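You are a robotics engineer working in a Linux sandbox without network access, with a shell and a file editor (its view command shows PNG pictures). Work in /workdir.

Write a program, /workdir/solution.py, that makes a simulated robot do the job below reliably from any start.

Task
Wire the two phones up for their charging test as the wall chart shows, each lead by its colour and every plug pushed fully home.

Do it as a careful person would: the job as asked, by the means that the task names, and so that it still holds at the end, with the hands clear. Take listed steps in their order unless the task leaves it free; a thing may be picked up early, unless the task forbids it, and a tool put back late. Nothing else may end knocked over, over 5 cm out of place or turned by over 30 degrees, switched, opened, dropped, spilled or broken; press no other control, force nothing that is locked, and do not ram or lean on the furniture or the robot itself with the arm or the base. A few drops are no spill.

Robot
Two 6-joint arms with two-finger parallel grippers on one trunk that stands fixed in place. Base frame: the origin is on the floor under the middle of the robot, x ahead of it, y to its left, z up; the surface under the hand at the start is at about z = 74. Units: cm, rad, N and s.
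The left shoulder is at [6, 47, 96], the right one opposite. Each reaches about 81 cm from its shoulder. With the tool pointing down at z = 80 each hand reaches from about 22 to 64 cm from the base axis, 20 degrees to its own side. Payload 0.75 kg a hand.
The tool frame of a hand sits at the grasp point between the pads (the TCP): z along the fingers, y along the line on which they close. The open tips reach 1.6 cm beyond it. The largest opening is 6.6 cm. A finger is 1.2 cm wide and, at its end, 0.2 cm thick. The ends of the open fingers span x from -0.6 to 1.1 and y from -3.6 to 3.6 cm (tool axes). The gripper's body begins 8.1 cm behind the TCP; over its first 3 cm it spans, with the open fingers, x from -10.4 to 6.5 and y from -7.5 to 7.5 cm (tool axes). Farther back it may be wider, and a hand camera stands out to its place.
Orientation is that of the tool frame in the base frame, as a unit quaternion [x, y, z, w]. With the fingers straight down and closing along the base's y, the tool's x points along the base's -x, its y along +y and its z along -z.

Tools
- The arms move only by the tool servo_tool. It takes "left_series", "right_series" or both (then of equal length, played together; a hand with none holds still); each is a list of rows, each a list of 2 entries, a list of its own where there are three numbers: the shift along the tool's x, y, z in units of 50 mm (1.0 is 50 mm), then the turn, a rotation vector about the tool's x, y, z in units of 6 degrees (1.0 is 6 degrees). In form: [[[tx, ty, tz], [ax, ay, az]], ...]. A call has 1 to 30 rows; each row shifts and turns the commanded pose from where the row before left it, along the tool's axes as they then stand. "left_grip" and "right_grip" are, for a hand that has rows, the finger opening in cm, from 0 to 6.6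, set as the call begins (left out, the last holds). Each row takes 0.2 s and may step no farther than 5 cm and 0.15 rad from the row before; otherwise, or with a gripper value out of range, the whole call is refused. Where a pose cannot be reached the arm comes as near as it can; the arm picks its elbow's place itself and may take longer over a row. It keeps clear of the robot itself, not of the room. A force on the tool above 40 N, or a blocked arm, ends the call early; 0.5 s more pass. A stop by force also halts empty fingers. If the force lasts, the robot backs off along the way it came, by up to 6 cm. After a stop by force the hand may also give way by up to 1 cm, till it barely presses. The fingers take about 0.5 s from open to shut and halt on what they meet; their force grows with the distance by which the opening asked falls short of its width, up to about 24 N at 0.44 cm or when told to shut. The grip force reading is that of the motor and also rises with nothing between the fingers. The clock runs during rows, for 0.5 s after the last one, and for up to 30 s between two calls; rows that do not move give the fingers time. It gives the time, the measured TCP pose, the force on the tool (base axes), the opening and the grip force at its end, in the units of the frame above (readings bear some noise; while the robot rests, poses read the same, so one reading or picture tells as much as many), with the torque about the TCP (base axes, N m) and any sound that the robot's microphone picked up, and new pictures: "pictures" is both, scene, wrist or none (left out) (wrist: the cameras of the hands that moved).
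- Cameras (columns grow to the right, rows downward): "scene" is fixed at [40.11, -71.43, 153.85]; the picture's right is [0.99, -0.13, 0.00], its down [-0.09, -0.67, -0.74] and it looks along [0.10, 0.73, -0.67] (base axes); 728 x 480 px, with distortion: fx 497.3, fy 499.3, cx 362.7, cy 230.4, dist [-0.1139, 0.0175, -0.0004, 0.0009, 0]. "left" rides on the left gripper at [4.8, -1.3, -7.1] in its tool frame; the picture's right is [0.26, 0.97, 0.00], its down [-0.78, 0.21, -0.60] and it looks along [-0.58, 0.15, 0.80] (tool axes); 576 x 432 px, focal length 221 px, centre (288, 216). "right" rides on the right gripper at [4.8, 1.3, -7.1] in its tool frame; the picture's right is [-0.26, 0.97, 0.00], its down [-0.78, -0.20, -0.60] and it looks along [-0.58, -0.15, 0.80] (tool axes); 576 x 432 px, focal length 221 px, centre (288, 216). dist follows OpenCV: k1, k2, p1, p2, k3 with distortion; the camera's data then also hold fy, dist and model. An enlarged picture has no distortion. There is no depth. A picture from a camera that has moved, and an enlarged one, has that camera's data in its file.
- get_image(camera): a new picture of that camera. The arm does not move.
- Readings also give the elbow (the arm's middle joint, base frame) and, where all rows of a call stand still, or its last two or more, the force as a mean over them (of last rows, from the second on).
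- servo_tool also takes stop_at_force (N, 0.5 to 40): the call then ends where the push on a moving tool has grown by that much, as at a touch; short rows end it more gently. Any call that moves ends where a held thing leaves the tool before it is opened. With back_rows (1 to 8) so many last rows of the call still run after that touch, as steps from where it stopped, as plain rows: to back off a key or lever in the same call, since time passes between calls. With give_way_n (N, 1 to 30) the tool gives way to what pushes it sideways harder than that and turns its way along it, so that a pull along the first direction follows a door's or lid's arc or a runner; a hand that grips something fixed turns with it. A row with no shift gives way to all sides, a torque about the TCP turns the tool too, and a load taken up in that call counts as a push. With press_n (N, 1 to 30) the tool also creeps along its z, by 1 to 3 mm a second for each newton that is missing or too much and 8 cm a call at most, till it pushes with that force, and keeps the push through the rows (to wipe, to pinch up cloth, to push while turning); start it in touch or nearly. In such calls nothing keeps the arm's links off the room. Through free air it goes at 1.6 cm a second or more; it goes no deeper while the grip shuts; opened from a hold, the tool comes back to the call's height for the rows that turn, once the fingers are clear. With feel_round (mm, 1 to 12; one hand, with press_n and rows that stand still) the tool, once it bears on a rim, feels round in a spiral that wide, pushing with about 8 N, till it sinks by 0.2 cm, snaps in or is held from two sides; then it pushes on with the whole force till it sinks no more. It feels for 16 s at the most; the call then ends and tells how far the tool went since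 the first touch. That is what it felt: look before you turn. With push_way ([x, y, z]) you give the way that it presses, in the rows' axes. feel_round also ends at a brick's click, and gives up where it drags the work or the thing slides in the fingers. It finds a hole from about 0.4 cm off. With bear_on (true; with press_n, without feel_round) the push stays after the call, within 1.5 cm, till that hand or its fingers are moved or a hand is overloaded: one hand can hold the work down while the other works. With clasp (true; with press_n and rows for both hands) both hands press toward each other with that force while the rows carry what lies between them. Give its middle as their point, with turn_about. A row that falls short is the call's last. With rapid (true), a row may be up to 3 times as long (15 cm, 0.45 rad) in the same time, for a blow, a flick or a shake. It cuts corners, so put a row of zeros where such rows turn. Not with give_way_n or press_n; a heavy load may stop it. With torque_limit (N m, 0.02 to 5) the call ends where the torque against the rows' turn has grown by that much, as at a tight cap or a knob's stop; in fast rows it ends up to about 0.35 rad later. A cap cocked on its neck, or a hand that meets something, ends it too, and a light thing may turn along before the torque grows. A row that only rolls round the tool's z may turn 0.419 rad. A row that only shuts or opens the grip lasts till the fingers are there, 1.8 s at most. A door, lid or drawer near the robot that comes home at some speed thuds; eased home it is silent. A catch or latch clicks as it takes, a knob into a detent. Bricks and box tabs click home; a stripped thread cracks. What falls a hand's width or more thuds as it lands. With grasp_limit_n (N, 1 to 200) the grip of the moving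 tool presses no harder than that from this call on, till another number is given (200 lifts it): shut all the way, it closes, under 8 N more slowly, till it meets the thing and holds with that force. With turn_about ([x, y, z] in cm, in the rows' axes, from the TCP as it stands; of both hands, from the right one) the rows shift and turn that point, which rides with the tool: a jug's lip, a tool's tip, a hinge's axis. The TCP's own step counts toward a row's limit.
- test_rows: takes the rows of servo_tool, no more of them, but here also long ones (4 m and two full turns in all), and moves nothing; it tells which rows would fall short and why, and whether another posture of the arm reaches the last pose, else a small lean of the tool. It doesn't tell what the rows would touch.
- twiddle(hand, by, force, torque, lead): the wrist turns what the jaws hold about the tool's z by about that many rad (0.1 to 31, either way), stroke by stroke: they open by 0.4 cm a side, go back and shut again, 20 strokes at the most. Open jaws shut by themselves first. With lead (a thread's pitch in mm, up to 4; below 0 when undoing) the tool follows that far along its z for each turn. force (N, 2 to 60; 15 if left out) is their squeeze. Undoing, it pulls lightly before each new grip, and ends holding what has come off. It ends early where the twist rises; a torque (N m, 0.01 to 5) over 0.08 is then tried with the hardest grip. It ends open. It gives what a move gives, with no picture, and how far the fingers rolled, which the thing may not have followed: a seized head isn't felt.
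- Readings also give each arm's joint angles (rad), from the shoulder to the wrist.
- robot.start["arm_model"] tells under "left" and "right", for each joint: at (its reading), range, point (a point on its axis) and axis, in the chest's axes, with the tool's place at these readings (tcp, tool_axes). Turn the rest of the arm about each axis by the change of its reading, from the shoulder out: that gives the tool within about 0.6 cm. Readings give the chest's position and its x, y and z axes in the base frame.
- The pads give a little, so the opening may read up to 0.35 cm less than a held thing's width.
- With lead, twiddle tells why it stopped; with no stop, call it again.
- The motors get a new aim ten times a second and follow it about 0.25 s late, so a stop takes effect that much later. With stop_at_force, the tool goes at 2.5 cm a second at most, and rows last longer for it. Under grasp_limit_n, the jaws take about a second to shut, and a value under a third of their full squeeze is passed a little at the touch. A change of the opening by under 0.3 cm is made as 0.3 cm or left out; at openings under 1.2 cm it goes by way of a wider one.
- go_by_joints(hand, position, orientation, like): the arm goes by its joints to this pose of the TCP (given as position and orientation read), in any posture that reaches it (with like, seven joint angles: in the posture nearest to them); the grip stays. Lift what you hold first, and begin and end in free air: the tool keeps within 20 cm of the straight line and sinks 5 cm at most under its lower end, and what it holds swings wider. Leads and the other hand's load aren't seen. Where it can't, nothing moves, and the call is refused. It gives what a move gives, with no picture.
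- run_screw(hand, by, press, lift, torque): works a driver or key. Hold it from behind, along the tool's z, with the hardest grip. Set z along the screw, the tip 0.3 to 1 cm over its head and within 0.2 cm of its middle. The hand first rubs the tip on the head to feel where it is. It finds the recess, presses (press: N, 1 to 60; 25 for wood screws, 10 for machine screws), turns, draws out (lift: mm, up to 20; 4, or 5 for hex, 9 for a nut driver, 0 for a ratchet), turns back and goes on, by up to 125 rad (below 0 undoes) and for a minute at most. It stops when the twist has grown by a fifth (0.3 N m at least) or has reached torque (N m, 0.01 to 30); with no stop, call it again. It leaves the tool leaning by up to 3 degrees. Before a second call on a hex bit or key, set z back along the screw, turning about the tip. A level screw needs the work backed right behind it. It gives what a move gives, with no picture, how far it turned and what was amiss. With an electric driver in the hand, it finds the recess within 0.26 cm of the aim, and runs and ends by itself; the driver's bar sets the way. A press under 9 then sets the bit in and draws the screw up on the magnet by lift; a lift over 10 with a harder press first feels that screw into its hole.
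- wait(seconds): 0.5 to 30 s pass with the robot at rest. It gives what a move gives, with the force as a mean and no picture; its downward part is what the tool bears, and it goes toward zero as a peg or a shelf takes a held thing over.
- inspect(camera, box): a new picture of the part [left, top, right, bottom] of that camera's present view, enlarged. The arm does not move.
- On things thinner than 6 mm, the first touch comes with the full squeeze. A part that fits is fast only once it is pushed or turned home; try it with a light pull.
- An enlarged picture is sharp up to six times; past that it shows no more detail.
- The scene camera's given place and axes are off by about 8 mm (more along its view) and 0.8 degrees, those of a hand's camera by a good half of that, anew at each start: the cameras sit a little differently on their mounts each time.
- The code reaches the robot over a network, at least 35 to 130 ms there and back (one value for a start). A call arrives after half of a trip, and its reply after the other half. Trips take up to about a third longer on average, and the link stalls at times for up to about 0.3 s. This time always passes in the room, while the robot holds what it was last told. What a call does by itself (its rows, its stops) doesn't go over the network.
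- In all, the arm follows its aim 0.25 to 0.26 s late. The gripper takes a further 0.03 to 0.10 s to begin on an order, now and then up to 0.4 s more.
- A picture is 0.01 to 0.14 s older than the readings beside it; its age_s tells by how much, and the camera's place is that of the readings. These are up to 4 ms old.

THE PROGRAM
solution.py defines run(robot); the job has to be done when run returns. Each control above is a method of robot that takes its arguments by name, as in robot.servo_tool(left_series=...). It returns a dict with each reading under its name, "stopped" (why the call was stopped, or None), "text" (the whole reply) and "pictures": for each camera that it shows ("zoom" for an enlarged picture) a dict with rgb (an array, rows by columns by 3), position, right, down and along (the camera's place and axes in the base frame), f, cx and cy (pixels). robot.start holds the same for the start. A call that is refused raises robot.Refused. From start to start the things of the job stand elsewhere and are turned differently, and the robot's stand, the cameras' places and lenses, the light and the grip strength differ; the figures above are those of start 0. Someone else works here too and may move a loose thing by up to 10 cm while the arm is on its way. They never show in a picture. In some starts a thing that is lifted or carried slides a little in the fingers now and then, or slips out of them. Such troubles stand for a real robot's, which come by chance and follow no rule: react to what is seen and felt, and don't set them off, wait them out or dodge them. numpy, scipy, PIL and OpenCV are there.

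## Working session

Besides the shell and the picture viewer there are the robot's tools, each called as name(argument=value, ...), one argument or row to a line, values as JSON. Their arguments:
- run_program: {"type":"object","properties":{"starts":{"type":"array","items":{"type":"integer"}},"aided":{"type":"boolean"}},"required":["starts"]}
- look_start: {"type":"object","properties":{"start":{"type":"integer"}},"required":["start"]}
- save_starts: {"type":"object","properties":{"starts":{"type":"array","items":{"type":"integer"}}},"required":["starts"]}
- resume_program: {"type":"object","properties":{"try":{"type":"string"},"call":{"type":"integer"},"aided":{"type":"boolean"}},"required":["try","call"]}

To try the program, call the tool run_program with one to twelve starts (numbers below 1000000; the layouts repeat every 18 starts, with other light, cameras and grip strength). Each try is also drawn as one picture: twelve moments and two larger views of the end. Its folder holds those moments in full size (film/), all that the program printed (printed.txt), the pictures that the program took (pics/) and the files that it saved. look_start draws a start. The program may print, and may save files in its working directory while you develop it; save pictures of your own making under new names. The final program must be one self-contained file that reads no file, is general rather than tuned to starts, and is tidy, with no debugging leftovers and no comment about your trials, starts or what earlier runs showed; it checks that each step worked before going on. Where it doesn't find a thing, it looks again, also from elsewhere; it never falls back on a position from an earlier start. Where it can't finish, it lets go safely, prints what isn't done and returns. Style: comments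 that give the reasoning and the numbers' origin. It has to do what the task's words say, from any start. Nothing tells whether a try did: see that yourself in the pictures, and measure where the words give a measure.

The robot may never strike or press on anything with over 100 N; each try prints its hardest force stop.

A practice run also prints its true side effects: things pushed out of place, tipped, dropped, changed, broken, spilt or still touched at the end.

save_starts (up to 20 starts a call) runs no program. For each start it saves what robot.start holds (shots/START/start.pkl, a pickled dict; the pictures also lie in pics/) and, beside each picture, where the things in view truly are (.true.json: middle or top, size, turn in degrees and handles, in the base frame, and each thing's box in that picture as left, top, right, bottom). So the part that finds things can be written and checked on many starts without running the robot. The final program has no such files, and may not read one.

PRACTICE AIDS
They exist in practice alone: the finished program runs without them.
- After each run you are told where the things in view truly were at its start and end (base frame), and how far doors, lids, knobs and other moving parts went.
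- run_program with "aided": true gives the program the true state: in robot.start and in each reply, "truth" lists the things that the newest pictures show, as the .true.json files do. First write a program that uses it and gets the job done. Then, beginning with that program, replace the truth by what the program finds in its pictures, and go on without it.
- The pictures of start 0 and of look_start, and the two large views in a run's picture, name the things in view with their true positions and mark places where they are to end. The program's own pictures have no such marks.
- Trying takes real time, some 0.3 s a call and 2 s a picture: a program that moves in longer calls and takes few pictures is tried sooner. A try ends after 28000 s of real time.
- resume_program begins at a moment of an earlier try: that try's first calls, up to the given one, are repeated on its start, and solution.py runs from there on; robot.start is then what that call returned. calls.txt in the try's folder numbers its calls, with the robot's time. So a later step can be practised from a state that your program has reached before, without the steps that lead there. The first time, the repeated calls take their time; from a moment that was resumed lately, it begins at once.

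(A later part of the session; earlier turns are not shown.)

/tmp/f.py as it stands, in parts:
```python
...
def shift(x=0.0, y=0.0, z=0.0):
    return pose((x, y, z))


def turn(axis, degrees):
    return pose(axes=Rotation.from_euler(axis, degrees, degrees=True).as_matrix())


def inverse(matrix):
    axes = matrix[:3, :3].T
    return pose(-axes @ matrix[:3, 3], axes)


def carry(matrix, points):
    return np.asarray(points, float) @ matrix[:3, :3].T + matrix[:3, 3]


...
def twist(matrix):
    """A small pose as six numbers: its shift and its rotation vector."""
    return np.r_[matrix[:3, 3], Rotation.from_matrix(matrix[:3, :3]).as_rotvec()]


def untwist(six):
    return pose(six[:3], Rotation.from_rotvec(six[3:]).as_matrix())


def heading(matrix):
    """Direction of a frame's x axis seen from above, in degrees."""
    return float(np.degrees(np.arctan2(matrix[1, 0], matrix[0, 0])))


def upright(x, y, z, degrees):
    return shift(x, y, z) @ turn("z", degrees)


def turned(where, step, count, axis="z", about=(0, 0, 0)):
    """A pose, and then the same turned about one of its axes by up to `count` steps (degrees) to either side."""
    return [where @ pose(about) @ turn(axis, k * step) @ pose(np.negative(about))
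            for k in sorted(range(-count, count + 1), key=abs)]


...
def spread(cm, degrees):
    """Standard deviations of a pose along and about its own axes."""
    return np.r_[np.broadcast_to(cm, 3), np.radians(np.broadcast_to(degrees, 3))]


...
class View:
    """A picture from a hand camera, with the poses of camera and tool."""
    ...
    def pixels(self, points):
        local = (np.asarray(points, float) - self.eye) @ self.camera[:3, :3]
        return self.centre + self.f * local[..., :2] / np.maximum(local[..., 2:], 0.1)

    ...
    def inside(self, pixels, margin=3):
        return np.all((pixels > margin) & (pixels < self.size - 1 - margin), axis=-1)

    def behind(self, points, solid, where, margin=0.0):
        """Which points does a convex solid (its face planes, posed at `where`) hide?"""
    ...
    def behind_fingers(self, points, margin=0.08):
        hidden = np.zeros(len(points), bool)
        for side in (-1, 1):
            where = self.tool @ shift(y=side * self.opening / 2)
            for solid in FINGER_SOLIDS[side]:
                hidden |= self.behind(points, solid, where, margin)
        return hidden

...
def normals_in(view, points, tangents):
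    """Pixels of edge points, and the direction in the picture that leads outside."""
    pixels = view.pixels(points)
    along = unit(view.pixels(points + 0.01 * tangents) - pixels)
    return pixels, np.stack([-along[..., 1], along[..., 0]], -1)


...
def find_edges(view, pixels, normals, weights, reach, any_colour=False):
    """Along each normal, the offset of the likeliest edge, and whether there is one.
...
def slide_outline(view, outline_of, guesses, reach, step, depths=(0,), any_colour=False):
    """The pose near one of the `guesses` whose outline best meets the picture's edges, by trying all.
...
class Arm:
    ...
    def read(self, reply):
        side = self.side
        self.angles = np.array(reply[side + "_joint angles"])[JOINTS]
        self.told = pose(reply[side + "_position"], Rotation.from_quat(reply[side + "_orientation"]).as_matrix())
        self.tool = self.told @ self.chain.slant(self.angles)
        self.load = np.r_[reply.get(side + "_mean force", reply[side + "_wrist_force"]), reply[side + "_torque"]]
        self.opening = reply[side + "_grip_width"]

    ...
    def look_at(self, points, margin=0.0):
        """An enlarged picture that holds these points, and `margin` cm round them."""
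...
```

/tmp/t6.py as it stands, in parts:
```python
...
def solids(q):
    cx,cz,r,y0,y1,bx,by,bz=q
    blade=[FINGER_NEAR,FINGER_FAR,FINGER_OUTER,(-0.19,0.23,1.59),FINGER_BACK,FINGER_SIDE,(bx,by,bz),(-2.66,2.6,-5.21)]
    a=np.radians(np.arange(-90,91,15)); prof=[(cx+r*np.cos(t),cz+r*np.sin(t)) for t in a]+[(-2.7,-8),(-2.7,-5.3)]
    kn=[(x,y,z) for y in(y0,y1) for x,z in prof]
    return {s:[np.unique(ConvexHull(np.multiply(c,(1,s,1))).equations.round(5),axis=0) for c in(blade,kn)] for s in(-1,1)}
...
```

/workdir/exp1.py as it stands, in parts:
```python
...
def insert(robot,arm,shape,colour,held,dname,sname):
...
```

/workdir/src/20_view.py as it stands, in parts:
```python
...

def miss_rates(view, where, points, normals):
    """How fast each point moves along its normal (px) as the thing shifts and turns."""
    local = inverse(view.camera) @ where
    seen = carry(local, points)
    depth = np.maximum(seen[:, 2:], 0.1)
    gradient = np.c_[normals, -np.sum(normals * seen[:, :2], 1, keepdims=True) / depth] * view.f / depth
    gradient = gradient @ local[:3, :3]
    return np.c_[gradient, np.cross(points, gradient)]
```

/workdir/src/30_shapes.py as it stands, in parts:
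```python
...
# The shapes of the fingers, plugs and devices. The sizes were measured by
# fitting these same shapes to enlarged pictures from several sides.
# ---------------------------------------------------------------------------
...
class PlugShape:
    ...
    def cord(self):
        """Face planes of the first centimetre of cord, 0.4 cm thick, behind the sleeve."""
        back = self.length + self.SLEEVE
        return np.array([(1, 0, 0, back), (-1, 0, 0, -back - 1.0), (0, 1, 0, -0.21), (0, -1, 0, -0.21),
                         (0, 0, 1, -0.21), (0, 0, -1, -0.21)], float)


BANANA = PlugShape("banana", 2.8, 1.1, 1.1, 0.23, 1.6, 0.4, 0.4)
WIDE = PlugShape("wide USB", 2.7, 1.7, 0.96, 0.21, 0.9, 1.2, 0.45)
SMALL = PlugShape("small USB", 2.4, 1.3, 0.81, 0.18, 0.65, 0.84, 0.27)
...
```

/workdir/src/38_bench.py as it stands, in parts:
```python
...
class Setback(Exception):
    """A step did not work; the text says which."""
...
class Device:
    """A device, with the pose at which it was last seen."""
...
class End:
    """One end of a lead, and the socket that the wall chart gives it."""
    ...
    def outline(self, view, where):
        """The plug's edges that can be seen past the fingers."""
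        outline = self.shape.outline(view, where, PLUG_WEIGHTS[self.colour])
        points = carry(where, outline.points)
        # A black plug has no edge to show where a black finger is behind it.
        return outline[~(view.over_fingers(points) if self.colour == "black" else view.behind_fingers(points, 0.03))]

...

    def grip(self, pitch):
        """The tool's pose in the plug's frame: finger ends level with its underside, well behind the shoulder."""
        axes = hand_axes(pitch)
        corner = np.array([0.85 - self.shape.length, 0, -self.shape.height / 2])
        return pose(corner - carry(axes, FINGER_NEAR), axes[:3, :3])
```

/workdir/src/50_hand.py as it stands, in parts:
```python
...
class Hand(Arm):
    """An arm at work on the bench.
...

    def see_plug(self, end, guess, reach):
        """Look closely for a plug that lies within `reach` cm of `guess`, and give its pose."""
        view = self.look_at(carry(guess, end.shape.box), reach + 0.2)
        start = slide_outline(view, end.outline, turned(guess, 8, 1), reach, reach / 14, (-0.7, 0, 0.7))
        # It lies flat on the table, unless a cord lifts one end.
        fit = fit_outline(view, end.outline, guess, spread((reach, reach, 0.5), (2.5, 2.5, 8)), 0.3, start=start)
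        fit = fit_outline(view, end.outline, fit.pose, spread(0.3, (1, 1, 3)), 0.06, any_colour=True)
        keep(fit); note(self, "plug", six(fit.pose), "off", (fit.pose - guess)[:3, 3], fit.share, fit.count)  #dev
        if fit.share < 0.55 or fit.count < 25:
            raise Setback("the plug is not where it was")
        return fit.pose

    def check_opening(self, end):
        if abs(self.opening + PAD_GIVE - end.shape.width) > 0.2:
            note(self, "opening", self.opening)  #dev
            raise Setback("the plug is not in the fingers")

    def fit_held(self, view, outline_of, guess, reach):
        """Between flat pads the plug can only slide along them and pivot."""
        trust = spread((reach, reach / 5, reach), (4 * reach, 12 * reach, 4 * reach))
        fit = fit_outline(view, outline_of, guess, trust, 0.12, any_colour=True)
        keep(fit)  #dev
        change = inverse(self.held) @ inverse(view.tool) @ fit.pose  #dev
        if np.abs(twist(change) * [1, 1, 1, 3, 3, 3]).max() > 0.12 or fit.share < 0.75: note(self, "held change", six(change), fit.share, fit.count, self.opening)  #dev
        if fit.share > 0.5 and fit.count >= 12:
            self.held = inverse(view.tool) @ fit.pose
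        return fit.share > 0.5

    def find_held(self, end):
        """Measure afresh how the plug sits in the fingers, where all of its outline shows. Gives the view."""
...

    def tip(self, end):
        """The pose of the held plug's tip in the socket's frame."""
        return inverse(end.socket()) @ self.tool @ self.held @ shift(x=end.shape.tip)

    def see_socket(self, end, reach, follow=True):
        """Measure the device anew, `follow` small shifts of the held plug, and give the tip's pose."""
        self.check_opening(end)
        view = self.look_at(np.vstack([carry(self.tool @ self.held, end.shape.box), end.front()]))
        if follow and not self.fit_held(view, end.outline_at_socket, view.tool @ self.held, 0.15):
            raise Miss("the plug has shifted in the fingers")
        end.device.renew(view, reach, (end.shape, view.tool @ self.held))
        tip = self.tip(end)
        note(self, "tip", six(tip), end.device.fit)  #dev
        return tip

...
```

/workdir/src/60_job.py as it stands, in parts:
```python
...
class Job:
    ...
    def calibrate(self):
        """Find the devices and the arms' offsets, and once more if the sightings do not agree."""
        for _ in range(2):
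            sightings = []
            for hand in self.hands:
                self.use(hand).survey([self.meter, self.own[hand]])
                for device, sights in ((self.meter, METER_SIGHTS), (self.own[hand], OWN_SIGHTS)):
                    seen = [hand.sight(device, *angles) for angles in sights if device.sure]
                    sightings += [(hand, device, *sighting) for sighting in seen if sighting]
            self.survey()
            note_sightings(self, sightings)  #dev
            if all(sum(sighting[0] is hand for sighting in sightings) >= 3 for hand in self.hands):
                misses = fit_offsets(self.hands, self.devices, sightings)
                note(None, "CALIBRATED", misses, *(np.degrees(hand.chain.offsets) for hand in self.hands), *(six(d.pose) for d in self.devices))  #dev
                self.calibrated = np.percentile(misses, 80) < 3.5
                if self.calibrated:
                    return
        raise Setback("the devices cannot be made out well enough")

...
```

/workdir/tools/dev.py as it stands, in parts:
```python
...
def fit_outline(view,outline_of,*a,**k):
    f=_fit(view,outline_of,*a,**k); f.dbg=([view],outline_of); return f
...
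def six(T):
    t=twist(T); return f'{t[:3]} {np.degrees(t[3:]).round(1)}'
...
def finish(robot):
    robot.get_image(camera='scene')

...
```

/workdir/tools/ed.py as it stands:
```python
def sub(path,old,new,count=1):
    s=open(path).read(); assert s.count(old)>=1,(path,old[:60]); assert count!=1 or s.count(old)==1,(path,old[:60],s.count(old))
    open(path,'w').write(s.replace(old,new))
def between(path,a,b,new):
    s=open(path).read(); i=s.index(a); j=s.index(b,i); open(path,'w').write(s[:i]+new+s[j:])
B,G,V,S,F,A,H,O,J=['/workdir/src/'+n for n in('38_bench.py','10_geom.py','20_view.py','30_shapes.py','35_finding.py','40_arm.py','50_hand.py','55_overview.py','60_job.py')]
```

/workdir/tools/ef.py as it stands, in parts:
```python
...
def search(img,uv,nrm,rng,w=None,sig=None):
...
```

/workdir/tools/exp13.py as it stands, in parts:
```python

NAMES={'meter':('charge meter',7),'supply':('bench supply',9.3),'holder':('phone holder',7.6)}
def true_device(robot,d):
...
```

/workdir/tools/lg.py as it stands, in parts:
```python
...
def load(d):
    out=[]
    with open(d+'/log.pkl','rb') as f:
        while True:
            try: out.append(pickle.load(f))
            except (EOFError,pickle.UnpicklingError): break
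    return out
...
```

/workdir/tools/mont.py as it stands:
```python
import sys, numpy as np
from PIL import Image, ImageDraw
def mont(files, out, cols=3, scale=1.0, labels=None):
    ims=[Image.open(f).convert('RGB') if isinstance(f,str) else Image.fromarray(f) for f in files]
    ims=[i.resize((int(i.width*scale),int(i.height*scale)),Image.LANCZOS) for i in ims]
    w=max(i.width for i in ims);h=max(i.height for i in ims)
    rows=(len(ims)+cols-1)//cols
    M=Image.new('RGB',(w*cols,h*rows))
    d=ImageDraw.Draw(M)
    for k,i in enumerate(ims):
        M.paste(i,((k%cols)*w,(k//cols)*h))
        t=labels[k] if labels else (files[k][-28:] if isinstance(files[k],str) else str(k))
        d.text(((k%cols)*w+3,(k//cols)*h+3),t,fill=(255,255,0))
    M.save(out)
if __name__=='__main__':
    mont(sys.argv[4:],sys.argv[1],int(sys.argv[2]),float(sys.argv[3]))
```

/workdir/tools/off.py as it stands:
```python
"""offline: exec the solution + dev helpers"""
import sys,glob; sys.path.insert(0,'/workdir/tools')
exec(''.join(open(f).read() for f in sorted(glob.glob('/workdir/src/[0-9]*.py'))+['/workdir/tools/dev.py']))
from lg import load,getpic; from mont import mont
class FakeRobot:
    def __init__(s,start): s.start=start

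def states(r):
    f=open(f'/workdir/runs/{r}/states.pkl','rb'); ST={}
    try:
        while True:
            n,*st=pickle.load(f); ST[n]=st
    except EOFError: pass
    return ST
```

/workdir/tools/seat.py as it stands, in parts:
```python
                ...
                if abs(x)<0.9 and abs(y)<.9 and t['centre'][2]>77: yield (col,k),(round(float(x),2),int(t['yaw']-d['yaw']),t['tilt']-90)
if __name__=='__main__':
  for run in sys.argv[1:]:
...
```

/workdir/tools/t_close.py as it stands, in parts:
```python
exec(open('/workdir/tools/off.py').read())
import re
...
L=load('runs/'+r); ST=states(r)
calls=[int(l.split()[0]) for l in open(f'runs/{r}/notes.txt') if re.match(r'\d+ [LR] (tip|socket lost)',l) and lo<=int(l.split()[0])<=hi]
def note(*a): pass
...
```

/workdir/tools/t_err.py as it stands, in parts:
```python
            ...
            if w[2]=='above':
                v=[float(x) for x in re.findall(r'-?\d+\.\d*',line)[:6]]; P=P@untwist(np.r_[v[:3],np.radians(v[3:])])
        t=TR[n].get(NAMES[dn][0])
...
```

View /workdir/view/a.png

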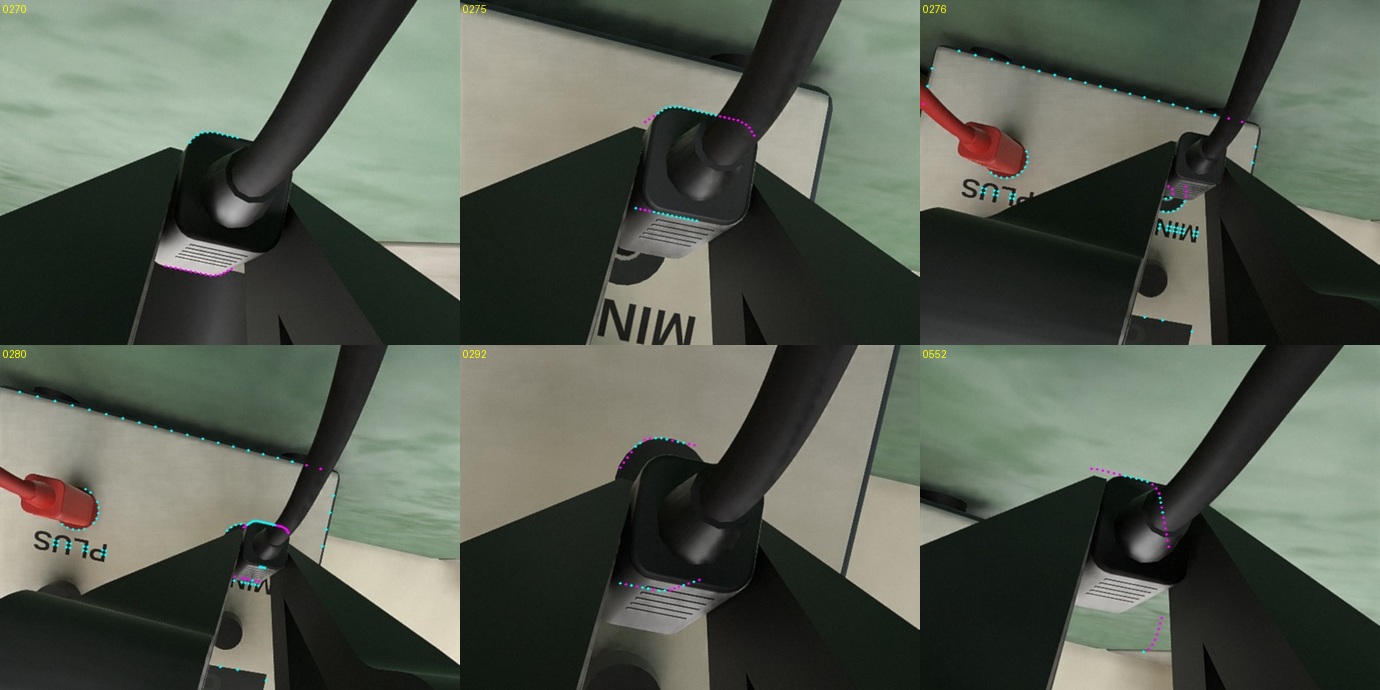

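```bash
cd /workdir && cat > tools/mk2.py <<'EOF'
"""mk2.py RUN...: offline sets of held / lying plug views with the truth (in the calibrated frame)"""
exec(open('/workdir/tools/off.py').read())
import re,os
NAMES={'meter':('charge meter',7),'supply':('bench supply',9.8),'holder':('phone holder',7.6)}
SH={'banana':BANANA,'wide':WIDE,'small':SMALL}
for r in sys.argv[1:]:
    L=load('runs/'+r); ST=states(r); notes={}
    for l in open(f'runs/{r}/notes.txt'):
        if l[0].isdigit(): notes.setdefault(int(l.split()[0]),[]).append(l)
    tr={}; fix=None; cur=None; items=[]; chain=0
    for n,name,kw,d in L:
        for t in d.get('truth') or []: tr[t['name']]=t
        for l in notes.get(n-1,[]):
            m=re.search(r'(PLAN|ASIDE) (\w+) (\w+).*into (\w+) (MINUS|PLUS|OUT A|OUT B|white phone|blue phone)',l)
            if m: cur=m.groups()[1:]
            if 'CALIBRATED' in l and n in ST:
                a=np.array([ST[n][2][i][0][:2,3] for i in range(3)]); b=np.array([(upright(*tr[NAMES[k][0]]['centre'][:2],74,tr[NAMES[k][0]]['yaw']+90)@shift(-NAMES[k][1]))[:2,3] for k in('supply','meter','holder')])
                A,Bm=a-a.mean(0),b-b.mean(0); ang=np.degrees(np.arctan2(np.sum(Bm[:,0]*A[:,1]-Bm[:,1]*A[:,0]),np.sum(A*Bm)))
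                fix=shift(*a.mean(0),0.1)@turn('z',ang)@shift(*-b.mean(0))
        if name not in('inspect','get_image') or cur is None or n not in ST or kw['camera']=='scene': continue
        k=int(kw['camera']=='right'); h0,h1=ST[n-1][0][k],ST[n][0][k]; txt=''.join(notes.get(n,[]))
        if 'SEATED' in txt: cur=None; continue
        kind=None
        if ' plug [' in txt: kind='lying'
        elif h0['held'] is not None: kind=('socket' if np.allclose(h0['held'],h1['held']) and 'held change' not in txt else 'follow') if ' tip ' in txt or 'shifted' in txt else 'find'
        if not kind: continue
        sh=SH[cur[1]]; pic=list(d['pictures'].values())[0]
        if kind=='lying':
            v=[float(x) for x in re.findall(r'-?\d+\.\d*',txt.split(' plug ')[1])[:9]]; P=untwist(np.r_[v[:3],np.radians(v[3:6])]); ref=P
        else: P=None; ref=h0['tool']@h0['held']
        mid=(sh.tip-sh.length-.9)/2; T=None
        ts=[t for t in d.get('truth') or [] if t['name'].startswith(cur[0]+' '+cur[1])]
        if ts:
            t=min(ts,key=lambda t:np.linalg.norm(carry(fix,t['centre'])-carry(ref,(mid,0,0))))
            T=fix@upright(*t['centre'],t['yaw']+90)@turn('y',t['tilt']-90)@shift(-mid)
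        items.append(dict(n=n,kind=kind,end=cur,pic=pic,tool=h0['tool'],mount=h0['mount'],opening=h0['opening'],held0=h0['held'],held1=h1['held'],true=T,fit=P,off=v[6:9] if kind=='lying' else None,
             device=ST[n][2][['supply','meter','holder'].index(cur[2])][0],txt=txt))
    pickle.dump(items,open(f'sets/{r}.pkl','wb')); print(r,len(items))
EOF
rm -f sets/27*; python3 tools/mk2.py $(ls runs | grep ^030)
cat > tools/t_held2.py <<'EOF'
exec(open('/workdir/tools/off.py').read())
SH={'banana':BANANA,'wide':WIDE,'small':SMALL}
def note(*a): pass
def keep(f): LAST[:]=[f]
LAST=[]
def mkview(it):
    p=dict(it['pic']); p['rgb']=cv2.imdecode(p['rgb'],1); return View(p,it['tool'],it['mount'],it['opening'])
def mkend(it):
    c,s,dn,lab=it['end']; d=Device(dn); d.pose=it['device']; return End(c,SH[s],d,lab)
def mkhand(v):
    h=Hand.__new__(Hand); h.tool=v.tool; h.opening=v.opening; h.look_at=lambda *a:v; return h
def err(P,T,sh):
    if T is None: return np.full(5,np.nan)
    e=carry(inverse(T)@P,(sh.tip,0,0))-(sh.tip,0,0); x=T[:3,:3].T@P[:3,0]
    return np.r_[e,np.degrees(np.arcsin(-x[2])),np.degrees(np.arcsin(x[1]))]
def replay(files,verbose=None):
    R=[]
    for f in files:
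        held=None; prev=None
        for it in pickle.load(open(f,'rb')):
            if it['kind']=='lying': held=None; continue
            if it['kind']=='socket': continue
            v=mkview(it); e=mkend(it); h=mkhand(v); h.held=it['held0'] if held is None else held; ok=True
            try:
                if it['kind']=='find': h.find_held(e)
                else: ok=h.fit_held(v,e.outline_at_socket,v.tool@h.held,0.15) if not hasattr(h,'follow') else h.follow(v,e)
            except Setback: ok=False
            held=h.held; R.append((f[5:-4],it['n'],it['kind'],e.colour,e.shape.name[:4],ok,LAST[0].share,err(v.tool@held,it['true'],e.shape)))
    return R
def summary(R):
    for col,sh in sorted({r[3:5] for r in R}):
        for kind in('find','follow'):
            X=[r for r in R if r[3:5]==(col,sh) and r[2]==kind]; E=np.array([r[7] for r in X]); E=E[~np.isnan(E[:,0])]; m=np.median(E,0)
            print(col,sh,kind,len(X),'fail',sum(not r[5] for r in X),'share',np.percentile([r[6] for r in X],[5,50]),'med',m,'p90',np.percentile(np.abs(E-m),90,axis=0),'gross',int(np.sum(np.abs(E[:,3]-m[3])>3)))
if __name__=='__main__':
    R=replay(sorted(glob.glob('sets/03*.pkl'))); summary(R)
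    bad=[r for r in R if not r[5] or abs(r[7][3])>3.5 and r[2]=='find']
    for r in bad[:25]: print(*r[:6],round(r[6],2),r[7])
EOF
time python3 tools/t_held2.py
```

```text
030_start13 126
030_start19 158
030_start2 115
030_start3 126
030_start4 122
030_start6 176
030_start8 116
030_start9 131
black bana find 39 fail 3 share [0.46 0.96] med [-0.11  0.09  0.1  -0.99  0.39] p90 [0.26 0.27 0.47 8.29 0.77] gross 10
black bana follow 145 fail 1 share [0.68 0.95] med [-0.06  0.07  0.09 -0.55  0.3 ] p90 [ 0.25  0.12  0.27 10.64  0.74] gross 28
blue smal find 18 fail 0 share [0.9  0.93] med [ 0.15 -0.06  0.1   0.57  1.44] p90 [0.16 0.13 0.18 3.29 0.7 ] gross 3
blue smal follow 58 fail 0 share [0.97 1.  ] med [ 0.13  0.02 -0.09  3.74  1.46] p90 [0.1  0.13 0.2  2.78 0.74] gross 0
blue wide find 16 fail 0 share [0.91 0.95] med [ 0.07 -0.1   0.15  0.49  0.51] p90 [0.15 0.15 0.18 3.73 0.97] gross 3
blue wide follow 54 fail 0 share [0.96 1.  ] med [ 0.14 -0.05  0.03  2.44  0.65] p90 [0.13 0.14 0.1  1.34 1.25] gross 1
red bana find 32 fail 0 share [0.96 1.  ] med [-0.04  0.02  0.12 -0.53  0.57] p90 [0.21 0.16 0.21 2.94 0.82] gross 3
red bana follow 118 fail 0 share [0.94 1.  ] med [-0.07  0.03  0.09 -0.26  0.38] p90 [0.19 0.13 0.14 1.93 0.71] gross 0
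white smal find 17 fail 1 share [0.63 0.89] med [ 0.16  0.01  0.13 -0.78  1.18] p90 [0.21 0.19 0.21 3.35 0.73] gross 3
white smal follow 50 fail 0 share [0.97 1.  ] med [ 0.05 -0.01 -0.01  2.63  1.22] p90 [0.09 0.13 0.12 2.9  0.89] gross 5
white wide find 17 fail 0 share [0.75 0.94] med [ 0.03 -0.05  0.13  1.    0.65] p90 [ 0.37  0.18  0.44 11.01  1.02] gross 7
white wide follow 56 fail 0 share [0.96 1.  ] med [ 0.09 -0.02  0.01  2.58  0.72] p90 [0.13 0.15 0.1  1.29 0.89] gross 3
030_start13 199 find black bana True 1.0 [-0.11  0.12 -0.2   5.44  0.26]
030_start13 239 find black bana True 1.0 [-0.27  0.39  0.18 -3.92  0.22]
030_start13 436 find white smal False 0.43 [ 0.39  0.11  0.07 -1.18  0.72]
030_start19 150 find black bana True 1.0 [-0.07  0.17  0.14 -4.78 -0.21]
030_start19 555 find white wide True 0.94 [ 0.03 -0.03 -0.13  6.11 -0.02]
030_start2 110 find white wide True 0.93 [ 0.03 -0.27  0.45 -6.88  0.82]
030_start2 516 find red bana True 1.0 [ 0.16  0.02 -0.19  3.62  0.56]
030_start6 71 find blue wide True 0.98 [-0.02 -0.1  -0.05  4.92  0.82]
030_start6 164 find black bana True 0.89 [-0.29  0.13  0.49 -7.88  0.45]
030_start6 220 find red bana True 1.0 [-0.14 -0.   -0.59 16.1   0.91]
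030_start6 292 find black bana True 0.56 [  0.08  -0.03   0.74 -19.84   0.31]
030_start6 295 follow black bana False 0.45 [ 0.11 -0.01  0.16 -7.71 -0.13]
030_start6 315 find black bana False 0.47 [  0.12   0.17   0.55 -15.53   0.51]
030_start6 353 find black bana True 0.6 [-0.07  0.08 -0.46  6.57 -0.12]
030_start6 374 find black bana False 0.38 [ -0.05   0.17   0.47 -13.22   0.5 ]
030_start6 428 find white wide True 0.53 [ 0.66 -0.02 -0.49 16.71  2.7 ]
030_start6 437 find white wide True 0.94 [ -0.64  -0.05   1.49 -39.04   1.35]
030_start6 552 find black bana False 0.31 [-1.09  0.37 -0.01  3.41  4.9 ]
030_start8 272 find black bana True 1.0 [ -0.14  -0.11   0.65 -12.19   0.37]
030_start8 412 find white smal True 0.97 [ 0.02 -0.11  0.31 -7.07  1.19]
030_start9 77 find red bana True 0.98 [-0.21  0.02  0.41 -5.72  1.02]
030_start9 226 find blue wide True 0.93 [ 0.02 -0.11  0.4  -6.83  0.22]
real	0m43.005s
user	0m41.123s
sys	0m2.291s
```

```bash
cd /workdir && python3 - <<'EOF'
import sys; sys.path.insert(0,'tools')
from mont import mont
fs=[f'runs/030_start{s}/dbg/{n:04d}.jpg' for s,n in ((6,428),(6,437),(6,220),(8,272),(13,436),(2,110))]
mont(fs,'view/a.png',3,0.8,[f[14:] for f in fs])
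EOF
awk '($1>=418 && $1<=453)' runs/030_start6/notes.txt | grep -vE "spot" | sed 's/  */ /g' | cut -c1-130; python3 tools/tw.py 30.6 "white wide" 0.15 420 445
```

```text
419 R plug [ 38.3 -24.45 74.66] [ 0.3 -0.6 22.1] off [-0.36 -0.24 0.18] 1.0 93
421 R plug [ 38.35 -24.4 74.7 ] [ 0.3 -0.5 22.1] off [0.05 0.05 0.04] 0.92 81
421 R take [-0.03 0.03 2.1 ] [-0.03 0.03 2.09] [ 0.8 0.5 -0. ] [-2.05 -1.72 2.59]
423 R plug [ 38.44 -24.38 74.7 ] [ 0.1 -0.7 22.1] off [0.09 0.02 0. ] 0.94 77
423 R take [0.02 0.17 0.02] [0.02 0.17 0.02] [0.7 0.1 0.1] [-9.64 -5.4 14.05]
428 R held change [ 0.62 0.17 -0.32] [-0.7 19.8 0.5] 0.53 37 1.59
430 R tip [-5.22 -0.32 6.42] [ 0.5 -0.4 -1. ] (0.94, 174)
433 L hold touch [-1.27 -0.19 -3.14] [-1.81 4.04 19.3 ] 5.26
435 L hold [1.28 0.19 0.15] [-2.29 2.06 21.71]
437 R held change [-0.92 -0.19 0.08] [ -0.3 -20.6 -1.4] 0.94 65 1.59
438 R tip [-3.46 0.01 0.24] [ 0.3 -20.9 -2.2] (0.76, 48)
440 R tip [-1. -0.26 -0.04] [-0.2 -0.2 1.4] (0.98, 62)
442 R tip [-0.36 -0.32 0.19] [-0.1 0.4 -0.3] (1.0, 65)
444 R tip [ 0.04 0.07 -0. ] [-0.4 1. -0.1] (1.0, 70)
444 R SWEEP 0 [ 0.94 -0.33] [ 0.04 0.07 -0. ] [-6.57 -4.16 3.72]
446 R tip [ 0.16 -0.04 0.07] [-1.2 0.7 0.1] (1.0, 67)
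446 R push 7 [ 0.16 -0.04 0.07] [-6.54 3.31 -0.58] slid -0.01
448 R tip [ 0.32 -0. 0. ] [-1.3 0.7 1.1] (1.0, 71)
448 R push 10 [ 0.32 -0. 0. ] [-7. 2.35 1.96] slid 0.02
450 R tip [0.41 0. 0.01] [-1.1 0.6 1.1] (1.0, 68)
450 R push 11.5 [0.41 0. 0.01] [-10.18 1.72 1.57] slid -0.01
452 R tip [0.43 0.01 0.03] [-1.1 0.6 1.1] (1.0, 70)
452 R push 13 [0.43 0.01 0.03] [-11.73 1.95 0.89] slid -0.0
453 R push 14 [0.43 0.01 0.03] [-9.54 2.93 -0.95] True
425 white wide 0 37.8 -25.1 74.6 h 20 t 92
427 white wide 0 37.7 -25.1 77.6 h 19 t 92
429 white wide 0 43.0 -2.7 84.1 h -3 t 110
431 white wide 0 43.4 -2.7 77.6 h -2 t 109
436 white wide 0 45.6 -2.3 77.6 h -2 t 109
439 white wide 0 47.9 -2.6 78.0 h 1 t 88
441 white wide 0 48.5 -2.6 78.2 h 0 t 88
443 white wide 0 48.9 -2.2 78.1 h 0 t 88
```

View /workdir/view/a.png

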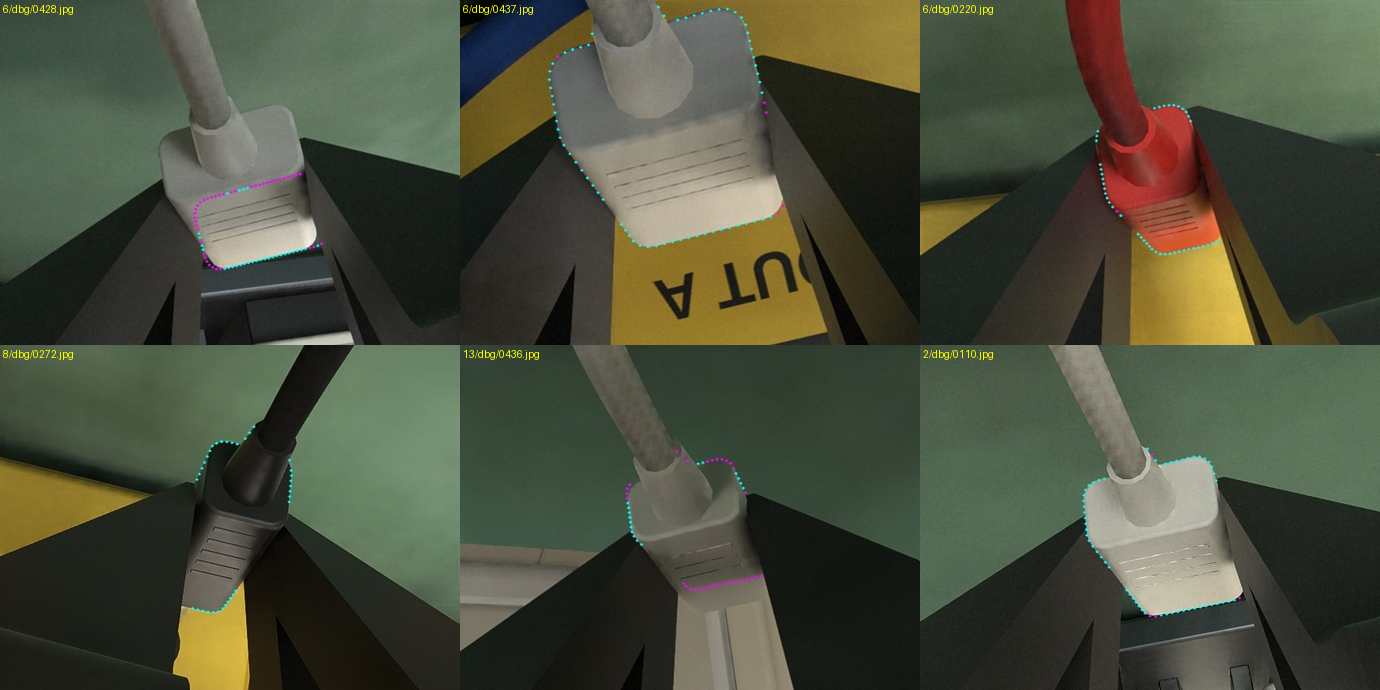

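```bash
cd /workdir && sed -i "s/turn('y',t\['tilt'\]-90)/turn('y',90-t['tilt'])/" tools/mk2.py && python3 tools/mk2.py $(ls runs | grep ^030) >/dev/null && python3 - <<'EOF'
exec(open('/workdir/tools/ed.py').read())
sub(V,'def miss_rates(','''def best_fit(view, outline_of, starts, deviation, reach, any_colour=False):
    """The best of the fits from several poses. The first that is plainly right ends the search."""
    fits = []
    for start in starts:
        fits.append(fit_outline(view, outline_of, start, deviation, reach, any_colour))
        if fits[-1].share > 0.92:
            break
    return max(fits, key=lambda fit: fit.share)


def miss_rates(''')
between(H,'    def fit_held(','    def tip(self','''    def fit_held(self, view, outline_of, starts, reach):
        """Between flat pads the plug can only slide along them and pivot."""
        trust = spread((reach, reach / 5, reach), (4 * reach, 12 * reach, 4 * reach))
        fit = best_fit(view, outline_of, starts, trust, 0.12, any_colour=True)
        keep(fit)  #dev
        change = inverse(self.held) @ inverse(view.tool) @ fit.pose  #dev
        if np.abs(twist(change) * [1, 1, 1, 3, 3, 3]).max() > 0.12 or fit.share < 0.75: note(self, "held change", six(change), fit.share, fit.count, self.opening)  #dev
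        if fit.share > 0.5 and fit.count >= 12:
            self.held = inverse(view.tool) @ fit.pose
        return fit.share > 0.5

    def find_held(self, end):
        """Measure afresh how the plug sits in the fingers, where all of its outline shows. Gives the view."""
        self.check_opening(end)
        view = self.look_at(carry(self.tool @ self.held, end.shape.box), 0.6)
        guesses = turned(view.tool @ self.held, 4, 6, "y", (-end.shape.length / 2, 0, 0))
        starts = [guesses[0]] + [slide_outline(view, outline_of, some, 0.5, 0.05, (-0.4, 0, 0.4), any_colour=True)
                                 for outline_of in (end.outline, lambda *where: end.outline(*where) + end.shape.rim)
                                 for some in (guesses[:1], guesses)]
        if not self.fit_held(view, end.outline, starts, 0.4):
            raise Setback("the plug cannot be made out in the fingers")
        return view

''')
sub(H,"self.fit_held(view, end.outline_at_socket, view.tool @ self.held, 0.15)","self.fit_held(view, end.outline_at_socket, [view.tool @ self.held], 0.15)")
sub('/workdir/tools/t_held2.py',"h.fit_held(v,e.outline_at_socket,v.tool@h.held,0.15)","h.fit_held(v,e.outline_at_socket,[v.tool@h.held],0.15)")
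EOF
time python3 tools/t_held2.py
```

```text
black bana find 39 fail 0 share [0.85 0.97] med [-0.2   0.09  0.09 -0.52  0.36] p90 [0.22 0.23 0.12 0.93 0.73] gross 1
black bana follow 145 fail 0 share [0.89 1.  ] med [-0.13  0.05  0.08 -0.46  0.27] p90 [0.23 0.11 0.13 1.68 0.84] gross 0
blue smal find 18 fail 0 share [0.91 0.93] med [ 0.13 -0.06  0.11 -1.22  1.45] p90 [0.15 0.14 0.13 0.61 0.7 ] gross 0
blue smal follow 58 fail 0 share [0.97 1.  ] med [ 0.12  0.02  0.13 -1.74  1.47] p90 [0.1  0.13 0.19 1.13 0.74] gross 0
blue wide find 16 fail 0 share [0.91 0.96] med [ 0.06 -0.1   0.21 -1.07  0.51] p90 [0.15 0.15 0.08 0.64 0.97] gross 0
blue wide follow 54 fail 0 share [0.96 1.  ] med [ 0.15 -0.04  0.18 -1.34  0.65] p90 [0.14 0.14 0.08 0.88 1.24] gross 0
red bana find 32 fail 0 share [0.96 1.  ] med [-0.04  0.02  0.1  -0.25  0.57] p90 [0.21 0.16 0.09 0.59 0.82] gross 0
red bana follow 118 fail 0 share [0.94 1.  ] med [-0.06  0.03  0.09 -0.18  0.38] p90 [0.19 0.13 0.09 0.84 0.71] gross 0
white smal find 17 fail 0 share [0.77 0.89] med [ 0.16  0.01  0.12 -1.02  1.22] p90 [0.21 0.19 0.13 0.51 0.67] gross 0
white smal follow 50 fail 0 share [0.97 1.  ] med [ 0.05 -0.01  0.15 -1.6   1.22] p90 [0.09 0.13 0.21 1.05 0.91] gross 0
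white wide find 17 fail 0 share [0.85 0.93] med [ 0.03 -0.05  0.17 -0.8   0.66] p90 [0.18 0.2  0.09 0.84 0.79] gross 0
white wide follow 56 fail 0 share [0.96 1.  ] med [ 0.08 -0.02  0.17 -1.24  0.72] p90 [0.12 0.15 0.08 0.81 0.89] gross 0
030_start6 552 find black bana True 0.96 [-0.29  0.53 -0.1   3.98  5.61]
real	1m16.615s
user	1m12.535s
sys	0m4.348s
```

```bash
cd /workdir && python3 - <<'EOF'
exec(open('/workdir/tools/ed.py').read())
sub(V,'def miss_rates(','''def starts_near(view, outline_of, guesses, reach, depth):
    """Poses to fit from: the likeliest guess, and then where sliding it, or any of the guesses, leads."""
    yield guesses[0]
    for some in (guesses[:1], guesses):
        for any_colour in (False, True):
            yield slide_outline(view, outline_of, some, reach, reach / 12, (-depth, 0, depth), any_colour)


def miss_rates(''')
between(H,'        starts = [guesses[0]] +','            raise Setback("the plug cannot be made out','''        if not self.fit_held(view, end.outline, starts_near(view, end.outline, guesses, 0.5, 0.4), 0.4):
''')
between(H,'    def see_plug(','    def check_opening','''    def see_plug(self, end, guess, reach):
        """Look closely for a plug that lies within `reach` cm of `guess`, and give the fit."""
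        view = self.look_at(carry(guess, end.shape.box), reach + 0.4)
        # It lies flat on the table, unless a cord lifts one end.
        middle = (-end.shape.length / 2, 0, 0)
        guesses = turned(guess, 8, 1, "z", middle) + turned(guess, 10, 2, "y", middle)[1:]
        fit = best_fit(view, end.outline, starts_near(view, end.outline, guesses, reach, 0.5),
                       spread(0.3, (2, 2, 4)), 0.15, any_colour=True)
        keep(fit); note(self, "plug", six(fit.pose), "off", (fit.pose - guess)[:3, 3], fit.share, fit.count)  #dev
        return fit

''')
EOF
cat > tools/t_lying2.py <<'EOF'
exec(open('/workdir/tools/t_held2.py').read().split("if __name__")[0])
R=[]; rng=np.random.default_rng(0)
for f in sorted(glob.glob('sets/03*.pkl')):
    last=-9
    for it in pickle.load(open(f,'rb')):
        if it['kind']!='lying': continue
        v=mkview(it); e=mkend(it); h=mkhand(v); first=it['n']-last>2; last=it['n']
        if first: guess=upright(*(it['fit'][:3,3]-it['off']),heading(it['fit'])+rng.normal()*2)
        fit=h.see_plug(e,guess,2.0 if first else 0.6); d=(fit.pose-guess)[:3,3]
        if fit.share>0.55 and (first or fit.share>.6): guess=fit.pose
        T=it['true']; E=np.r_[carry(inverse(T)@fit.pose,(-1.8,0,0))+(1.8,0,0),err(fit.pose,T,e.shape)[3:]] if T is not None else np.full(5,np.nan)
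        R.append((f[9:-4],it['n'],first,e.colour,e.shape.name[:4],fit.share,E,d))
for col,sh in sorted({r[3:5] for r in R}):
    for first in(True,False):
        X=[r for r in R if r[3:5]==(col,sh) and r[2]==first]; E=np.array([r[6] for r in X]); E=E[~np.isnan(E[:,0])]; m=np.median(E,0)
        print(col,sh,int(first),len(X),'share',np.percentile([r[5] for r in X],[5,50]),'med',m,'p90',np.percentile(np.abs(E-m),90,axis=0))
for r in R:
    if r[5]<.7 or np.abs(r[6][:3]).max()>.6 or np.abs(r[6][3:]).max()>4: print(*r[:5],round(r[5],2),r[6],r[7])
EOF
(python3 tools/t_held2.py | grep -v follow > /tmp/h.txt &) ; python3 tools/t_lying2.py; sleep 20; cat /tmp/h.txt
```

```text
black bana 1 28 share [0.69 0.86] med [ 0.03  0.11 -0.07 -0.7   0.58] p90 [0.46 0.26 0.32 2.21 2.81]
black bana 0 60 share [0.63 0.89] med [-0.09  0.05  0.1  -0.11  0.53] p90 [0.53 0.32 0.19 2.57 1.94]
blue smal 1 12 share [0.99 1.  ] med [ 0.29 -0.15  0.02 -1.34  0.61] p90 [0.2  0.14 0.12 0.77 0.53]
blue smal 0 29 share [0.93 0.98] med [ 0.1  -0.06  0.09 -1.41  0.73] p90 [0.31 0.18 0.09 0.76 0.6 ]
blue wide 1 11 share [0.95 0.99] med [ 0.11 -0.11  0.07 -1.77  0.61] p90 [0.18 0.29 0.12 0.97 0.62]
blue wide 0 23 share [0.94 0.98] med [ 0.07 -0.12  0.13 -1.15  0.78] p90 [0.14 0.15 0.08 0.97 0.87]
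red bana 1 18 share [0.95 0.99] med [ 0.05 -0.02  0.1  -0.23  0.85] p90 [0.17 0.15 0.13 0.5  0.68]
red bana 0 41 share [0.96 1.  ] med [-0.01 -0.06  0.19  0.04  0.78] p90 [0.21 0.13 0.11 0.41 0.79]
white smal 1 14 share [0.99 1.  ] med [ 0.29 -0.02  0.19 -0.56  0.61] p90 [0.21 0.14 0.1  0.5  0.45]
white smal 0 29 share [0.89 0.97] med [ 0.32  0.01  0.15 -0.94  0.77] p90 [0.23 0.13 0.13 0.67 0.54]
white wide 1 15 share [0.91 1.  ] med [-0.02 -0.19  0.12 -0.76  0.98] p90 [0.26 0.25 0.26 4.86 1.21]
white wide 0 35 share [0.79 0.98] med [-0.   -0.18  0.13 -0.89  1.09] p90 [0.26 0.24 0.2  2.16 1.08]
start19 530 True white wide 0.99 [-0.02  0.01  0.45  6.7   2.31] [0.1  0.34 0.67]
start19 532 False white wide 0.91 [-0.04  0.01  0.4   4.95  2.08] [-0.01 -0.02  0.01]
start2 287 False black bana 0.68 [-0.09 -0.3  -0.31  8.02 -2.08] [ 0.05  0.04 -0.49]
start2 352 True black bana 0.65 [  0.58   0.37  -0.5  -15.12  -5.53] [-0.26  0.31 -0.03]
start2 354 False black bana 0.61 [  0.95   0.29  -0.58 -12.88  -4.66] [-0.22  0.25 -0.26]
start2 381 True black bana 0.76 [ 0.64  0.35 -0.34 -4.97 -4.84] [-0.34  0.39 -0.21]
start2 383 False black bana 0.64 [ 0.45  0.26 -0.05 -3.03 -4.6 ] [0.14 0.   0.27]
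start2 555 True black bana 0.66 [  0.52   0.35  -0.49 -15.33  -4.93] [-0.19  0.3  -0.  ]
start2 557 False black bana 0.55 [ 0.55  0.29 -0.12 -4.26 -4.48] [-0.05  0.09 -0.01]
start3 292 False black bana 0.95 [-0.62  0.05  0.1   0.29  0.63] [-0.37 -0.03  0.42]
start3 460 False black bana 0.68 [ 0.07 -0.02 -0.12 -2.32  1.13] [0.01 0.01 0.09]
start4 409 True white wide 0.74 [ 0.6  -0.21  0.5  20.34  4.88] [ 0.53  0.73 -0.01]
start4 411 False white wide 0.61 [ 0.8  -0.19  0.42 18.75  5.62] [ 0.15  0.15 -0.03]
start4 413 False white wide 0.62 [ 1.21 -0.11  0.47 17.03  4.22] [0.33 0.28 0.1 ]
start6 545 False black bana 0.64 [-0.75  0.    0.22  1.52  2.39] [-0.61 -0.28 -0.  ]
start6 547 False black bana 0.63 [-0.67  0.06  0.2   2.11  2.38] [ 0.05  0.08 -0.04]
start6 574 False black bana 0.65 [-0.04  0.37 -0.08  4.98  4.88] [-0.3   0.33 -0.34]
start9 437 False black bana 0.24 [ 0.16 -0.7   0.06 22.86 50.24] [ 0.29 -0.4  -0.37]
black bana find 39 fail 0 share [0.81 0.96] med [-0.24  0.07  0.08 -0.33  0.44] p90 [0.5  0.24 0.16 2.   1.25] gross 3
blue smal find 18 fail 0 share [0.91 0.93] med [ 0.14 -0.06  0.11 -1.22  1.45] p90 [0.16 0.14 0.13 0.61 0.7 ] gross 0
blue wide find 16 fail 0 share [0.91 0.96] med [ 0.06 -0.1   0.21 -1.07  0.51] p90 [0.15 0.15 0.08 0.64 0.97] gross 0
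red bana find 32 fail 0 share [0.96 1.  ] med [-0.04  0.02  0.1  -0.25  0.57] p90 [0.21 0.16 0.09 0.59 0.82] gross 0
white smal find 17 fail 0 share [0.77 0.89] med [ 0.16  0.01  0.12 -1.02  1.22] p90 [0.21 0.19 0.13 0.51 0.65] gross 0
white wide find 17 fail 0 share [0.85 0.93] med [ 0.03 -0.05  0.17 -0.8   0.66] p90 [0.18 0.2  0.09 0.84 0.79] gross 0
030_start6 275 find black bana True 0.89 [-0.51  0.24 -0.31  6.26  2.64]
030_start6 298 find black bana True 0.81 [-1.35  0.01  0.25  3.63  1.6 ]
```

```bash
cd /workdir && cat > /tmp/t.py <<'EOF'
exec(open('/workdir/tools/t_held2.py').read().split("if __name__")[0])
D={}
for f in sorted(glob.glob('sets/03*.pkl')):
    for it in pickle.load(open(f,'rb')):
        if it['kind'] not in('lying','find'): continue
        v=mkview(it); e=mkend(it); P=it['fit'] if it['kind']=='lying' else v.tool@it['held1']
        fit=fit_outline(v,e.outline,P,spread(0.1,1),0.05,True)
        if fit.share<.9 or fit.count<35: continue
        P=fit.pose; o=e.shape.rim; p=carry(P,o.points); px,nr=normals_in(v,p,o.tangents@P[:3,:3].T); ok=v.inside(px)&~v.behind_fingers(p)&~v.behind(p,e.shape.solids['sleeve'],P,0.03)&~v.behind(p,e.shape.cord(),P,0.03)
        if ok.sum()<5: continue
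        sc=v.f/np.linalg.norm(p[0]-v.eye)
        off,fd=find_edges(v,px[ok],nr[ok],np.zeros((ok.sum(),3)),0.08*sc,True)
        s=carry(inverse(P),v.eye)-(-e.shape.length,0,e.shape.height/2); el=np.degrees(np.arctan2(s[2],-s[0]))
        up=np.sign((v.pixels(p[0]+0.1*P[:3,0])-px[0])@nr[0])
        D.setdefault((e.colour,it['kind']),[]).append((el,fd.mean(),np.median(off[fd])/sc*up if fd.any() else np.nan,up))
for k,X in sorted(D.items()):
    X=np.array(X); print(k,len(X),'el',np.percentile(X[:,0],[10,50,90]).round(),'found',X[:,1].mean().round(2),'off',np.nanpercentile(X[:,2],[10,25,50,75,90]).round(3).tolist(),X[:,3].mean())
EOF
python3 /tmp/t.py
```

```text
('black', 'find') 10 el [25. 36. 55.] found 1.0 off [-0.042, -0.025, -0.01, 0.002, 0.008] 1.0
('black', 'lying') 31 el [22. 35. 59.] found 1.0 off [-0.024, -0.01, 0.007, 0.026, 0.034] 1.0
('blue', 'find') 29 el [18. 27. 37.] found 0.99 off [-0.015, -0.006, 0.008, 0.032, 0.046] 1.0
('blue', 'lying') 69 el [25. 46. 61.] found 0.98 off [-0.001, 0.004, 0.018, 0.032, 0.046] 1.0
('red', 'find') 31 el [15. 26. 35.] found 0.99 off [-0.042, -0.038, -0.029, 0.012, 0.024] 1.0
('red', 'lying') 57 el [22. 39. 63.] found 0.92 off [-0.052, -0.04, -0.018, 0.009, 0.027] 1.0
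('white', 'find') 22 el [18. 26. 33.] found 0.9 off [0.009, 0.042, 0.049, 0.051, 0.054] 1.0
('white', 'lying') 71 el [26. 40. 57.] found 0.85 off [-0.012, -0.003, 0.012, 0.048, 0.058] 1.0
```

```bash
cd /workdir && python3 - <<'EOF'
exec(open('/workdir/tools/ed.py').read())
between(V,'def best_fit(','def miss_rates(','''def best_fit(view, outline_of, starts, deviation, reach, any_colour=False):
    """The best of the fits from several poses, the likeliest first. One that is plainly right ends the search."""
    best = None
    for start in starts:
        fit = fit_outline(view, outline_of, start, deviation, reach, any_colour)
        if best is None or fit.share > best.share + 0.04:
            best = fit
        if best.share > 0.9:
            break
    return best


''')
sub(B,'''    def grip(self, pitch):''','''    def starts(self, view, guesses, reach):
        """Poses to fit the plug from: the likeliest guess, and where sliding each guess by up to `reach` cm leads."""
        yield guesses[0]
        for guess in guesses:
            # A glossy top can be lighter or darker than what is behind it, so edges of any kind are tried too.
            for any_colour in (True, False):
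                yield slide_outline(view, lambda *where: self.outline(*where) + self.shape.rim, [guess], reach,
                                    reach / 12, (-0.4, 0, 0.4), any_colour)

    def grip(self, pitch):''')
sub(H,"starts_near(view, end.outline, guesses, 0.5, 0.4)","end.starts(view, guesses, 0.5)")
sub(H,"guesses = turned(view.tool @ self.held, 4, 6,","guesses = turned(view.tool @ self.held, 6, 4,")
sub(H,'''        fit = best_fit(view, end.outline, starts_near(view, end.outline, guesses, reach, 0.5),
                       spread(0.3, (2, 2, 4)), 0.15, any_colour=True)
''','''        fit = best_fit(view, end.outline, end.starts(view, guesses, reach), spread(0.3, (2, 3, 4)), 0.15, True)
''')
EOF
(python3 tools/t_held2.py | grep -E "black|^0" > /tmp/h.txt &) ; time python3 tools/t_lying2.py | grep -E "black|^start"; sleep 5; cat /tmp/h.txt
```

```text
black bana 1 28 share [0.78 0.89] med [ 0.06  0.12 -0.08 -0.82  0.53] p90 [0.39 0.27 0.32 2.62 2.72]
black bana 0 60 share [0.66 0.89] med [-0.09  0.06  0.1  -0.04  0.4 ] p90 [0.39 0.29 0.19 3.12 1.4 ]
start19 530 True white wide 0.98 [-0.02  0.01  0.49  8.06  2.45] [0.09 0.33 0.67]
start19 532 False white wide 0.92 [-0.04  0.01  0.39  4.87  2.08] [ 0.   -0.01  0.01]
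start2 163 True black bana 0.89 [ 0.16  0.08 -0.48 -6.35  0.31] [ 0.29  0.18 -0.23]
start2 285 False black bana 0.68 [ 0.3  -0.17 -0.22 -1.11 -0.93] [-0.16 -0.04 -0.19]
start2 287 False black bana 0.7 [-0.12 -0.33 -0.43  5.18 -1.56] [ 0.08  0.05 -0.4 ]
start2 352 True black bana 0.82 [ 0.55  0.35 -0.27 -3.41 -4.51] [-0.26  0.3  -0.17]
start2 354 False black bana 0.68 [ 0.57  0.26 -0.17 -3.72 -4.2 ] [0.01 0.1  0.1 ]
start2 381 True black bana 0.81 [ 0.44  0.32 -0.12 -2.55 -4.36] [-0.22  0.32 -0.02]
start2 383 False black bana 0.64 [ 0.33  0.24  0.06 -0.7  -4.  ] [0.09 0.02 0.15]
start2 555 True black bana 0.82 [ 0.58  0.34 -0.32 -3.53 -4.47] [-0.25  0.34 -0.23]
start2 557 False black bana 0.6 [ 0.46  0.27 -0.04 -3.31 -4.51] [0.06 0.03 0.29]
start3 292 False black bana 0.97 [-0.61  0.05  0.09  0.23  0.62] [-0.39 -0.04  0.45]
start3 438 True black bana 0.91 [-0.12 -0.18  0.34 15.84  2.33] [-0.27  0.07 -0.1 ]
start6 572 False black bana 0.79 [-0.08  0.35  0.19  2.4   4.85] [-0.09  0.23 -0.08]
start9 437 False black bana 0.24 [ 0.04 -0.67 -0.46 24.8  46.06] [ 0.27 -0.45 -0.95]
start9 467 False black bana 0.66 [ 0.17 -0.23 -0.09 -2.13  1.38] [ 0.11 -0.07  0.05]
black bana find 39 fail 0 share [0.86 0.97] med [-0.17  0.09  0.08 -0.6   0.4 ] p90 [0.2  0.25 0.14 1.13 0.82] gross 3
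black bana follow 145 fail 0 share [0.86 1.  ] med [-0.11  0.07  0.08 -0.36  0.3 ] p90 [0.21 0.12 0.12 1.73 0.82] gross 2
030_start6 275 find black bana True 0.93 [-0.25  0.18 -0.24  4.12  1.42]
030_start6 552 find black bana True 0.88 [-0.36  0.49 -0.1   4.21  5.34]
030_start9 166 find black bana True 0.86 [-0.36  0.04 -0.59  8.12  1.53]
real	0m49.011s
user	0m45.978s
sys	0m3.296s
```

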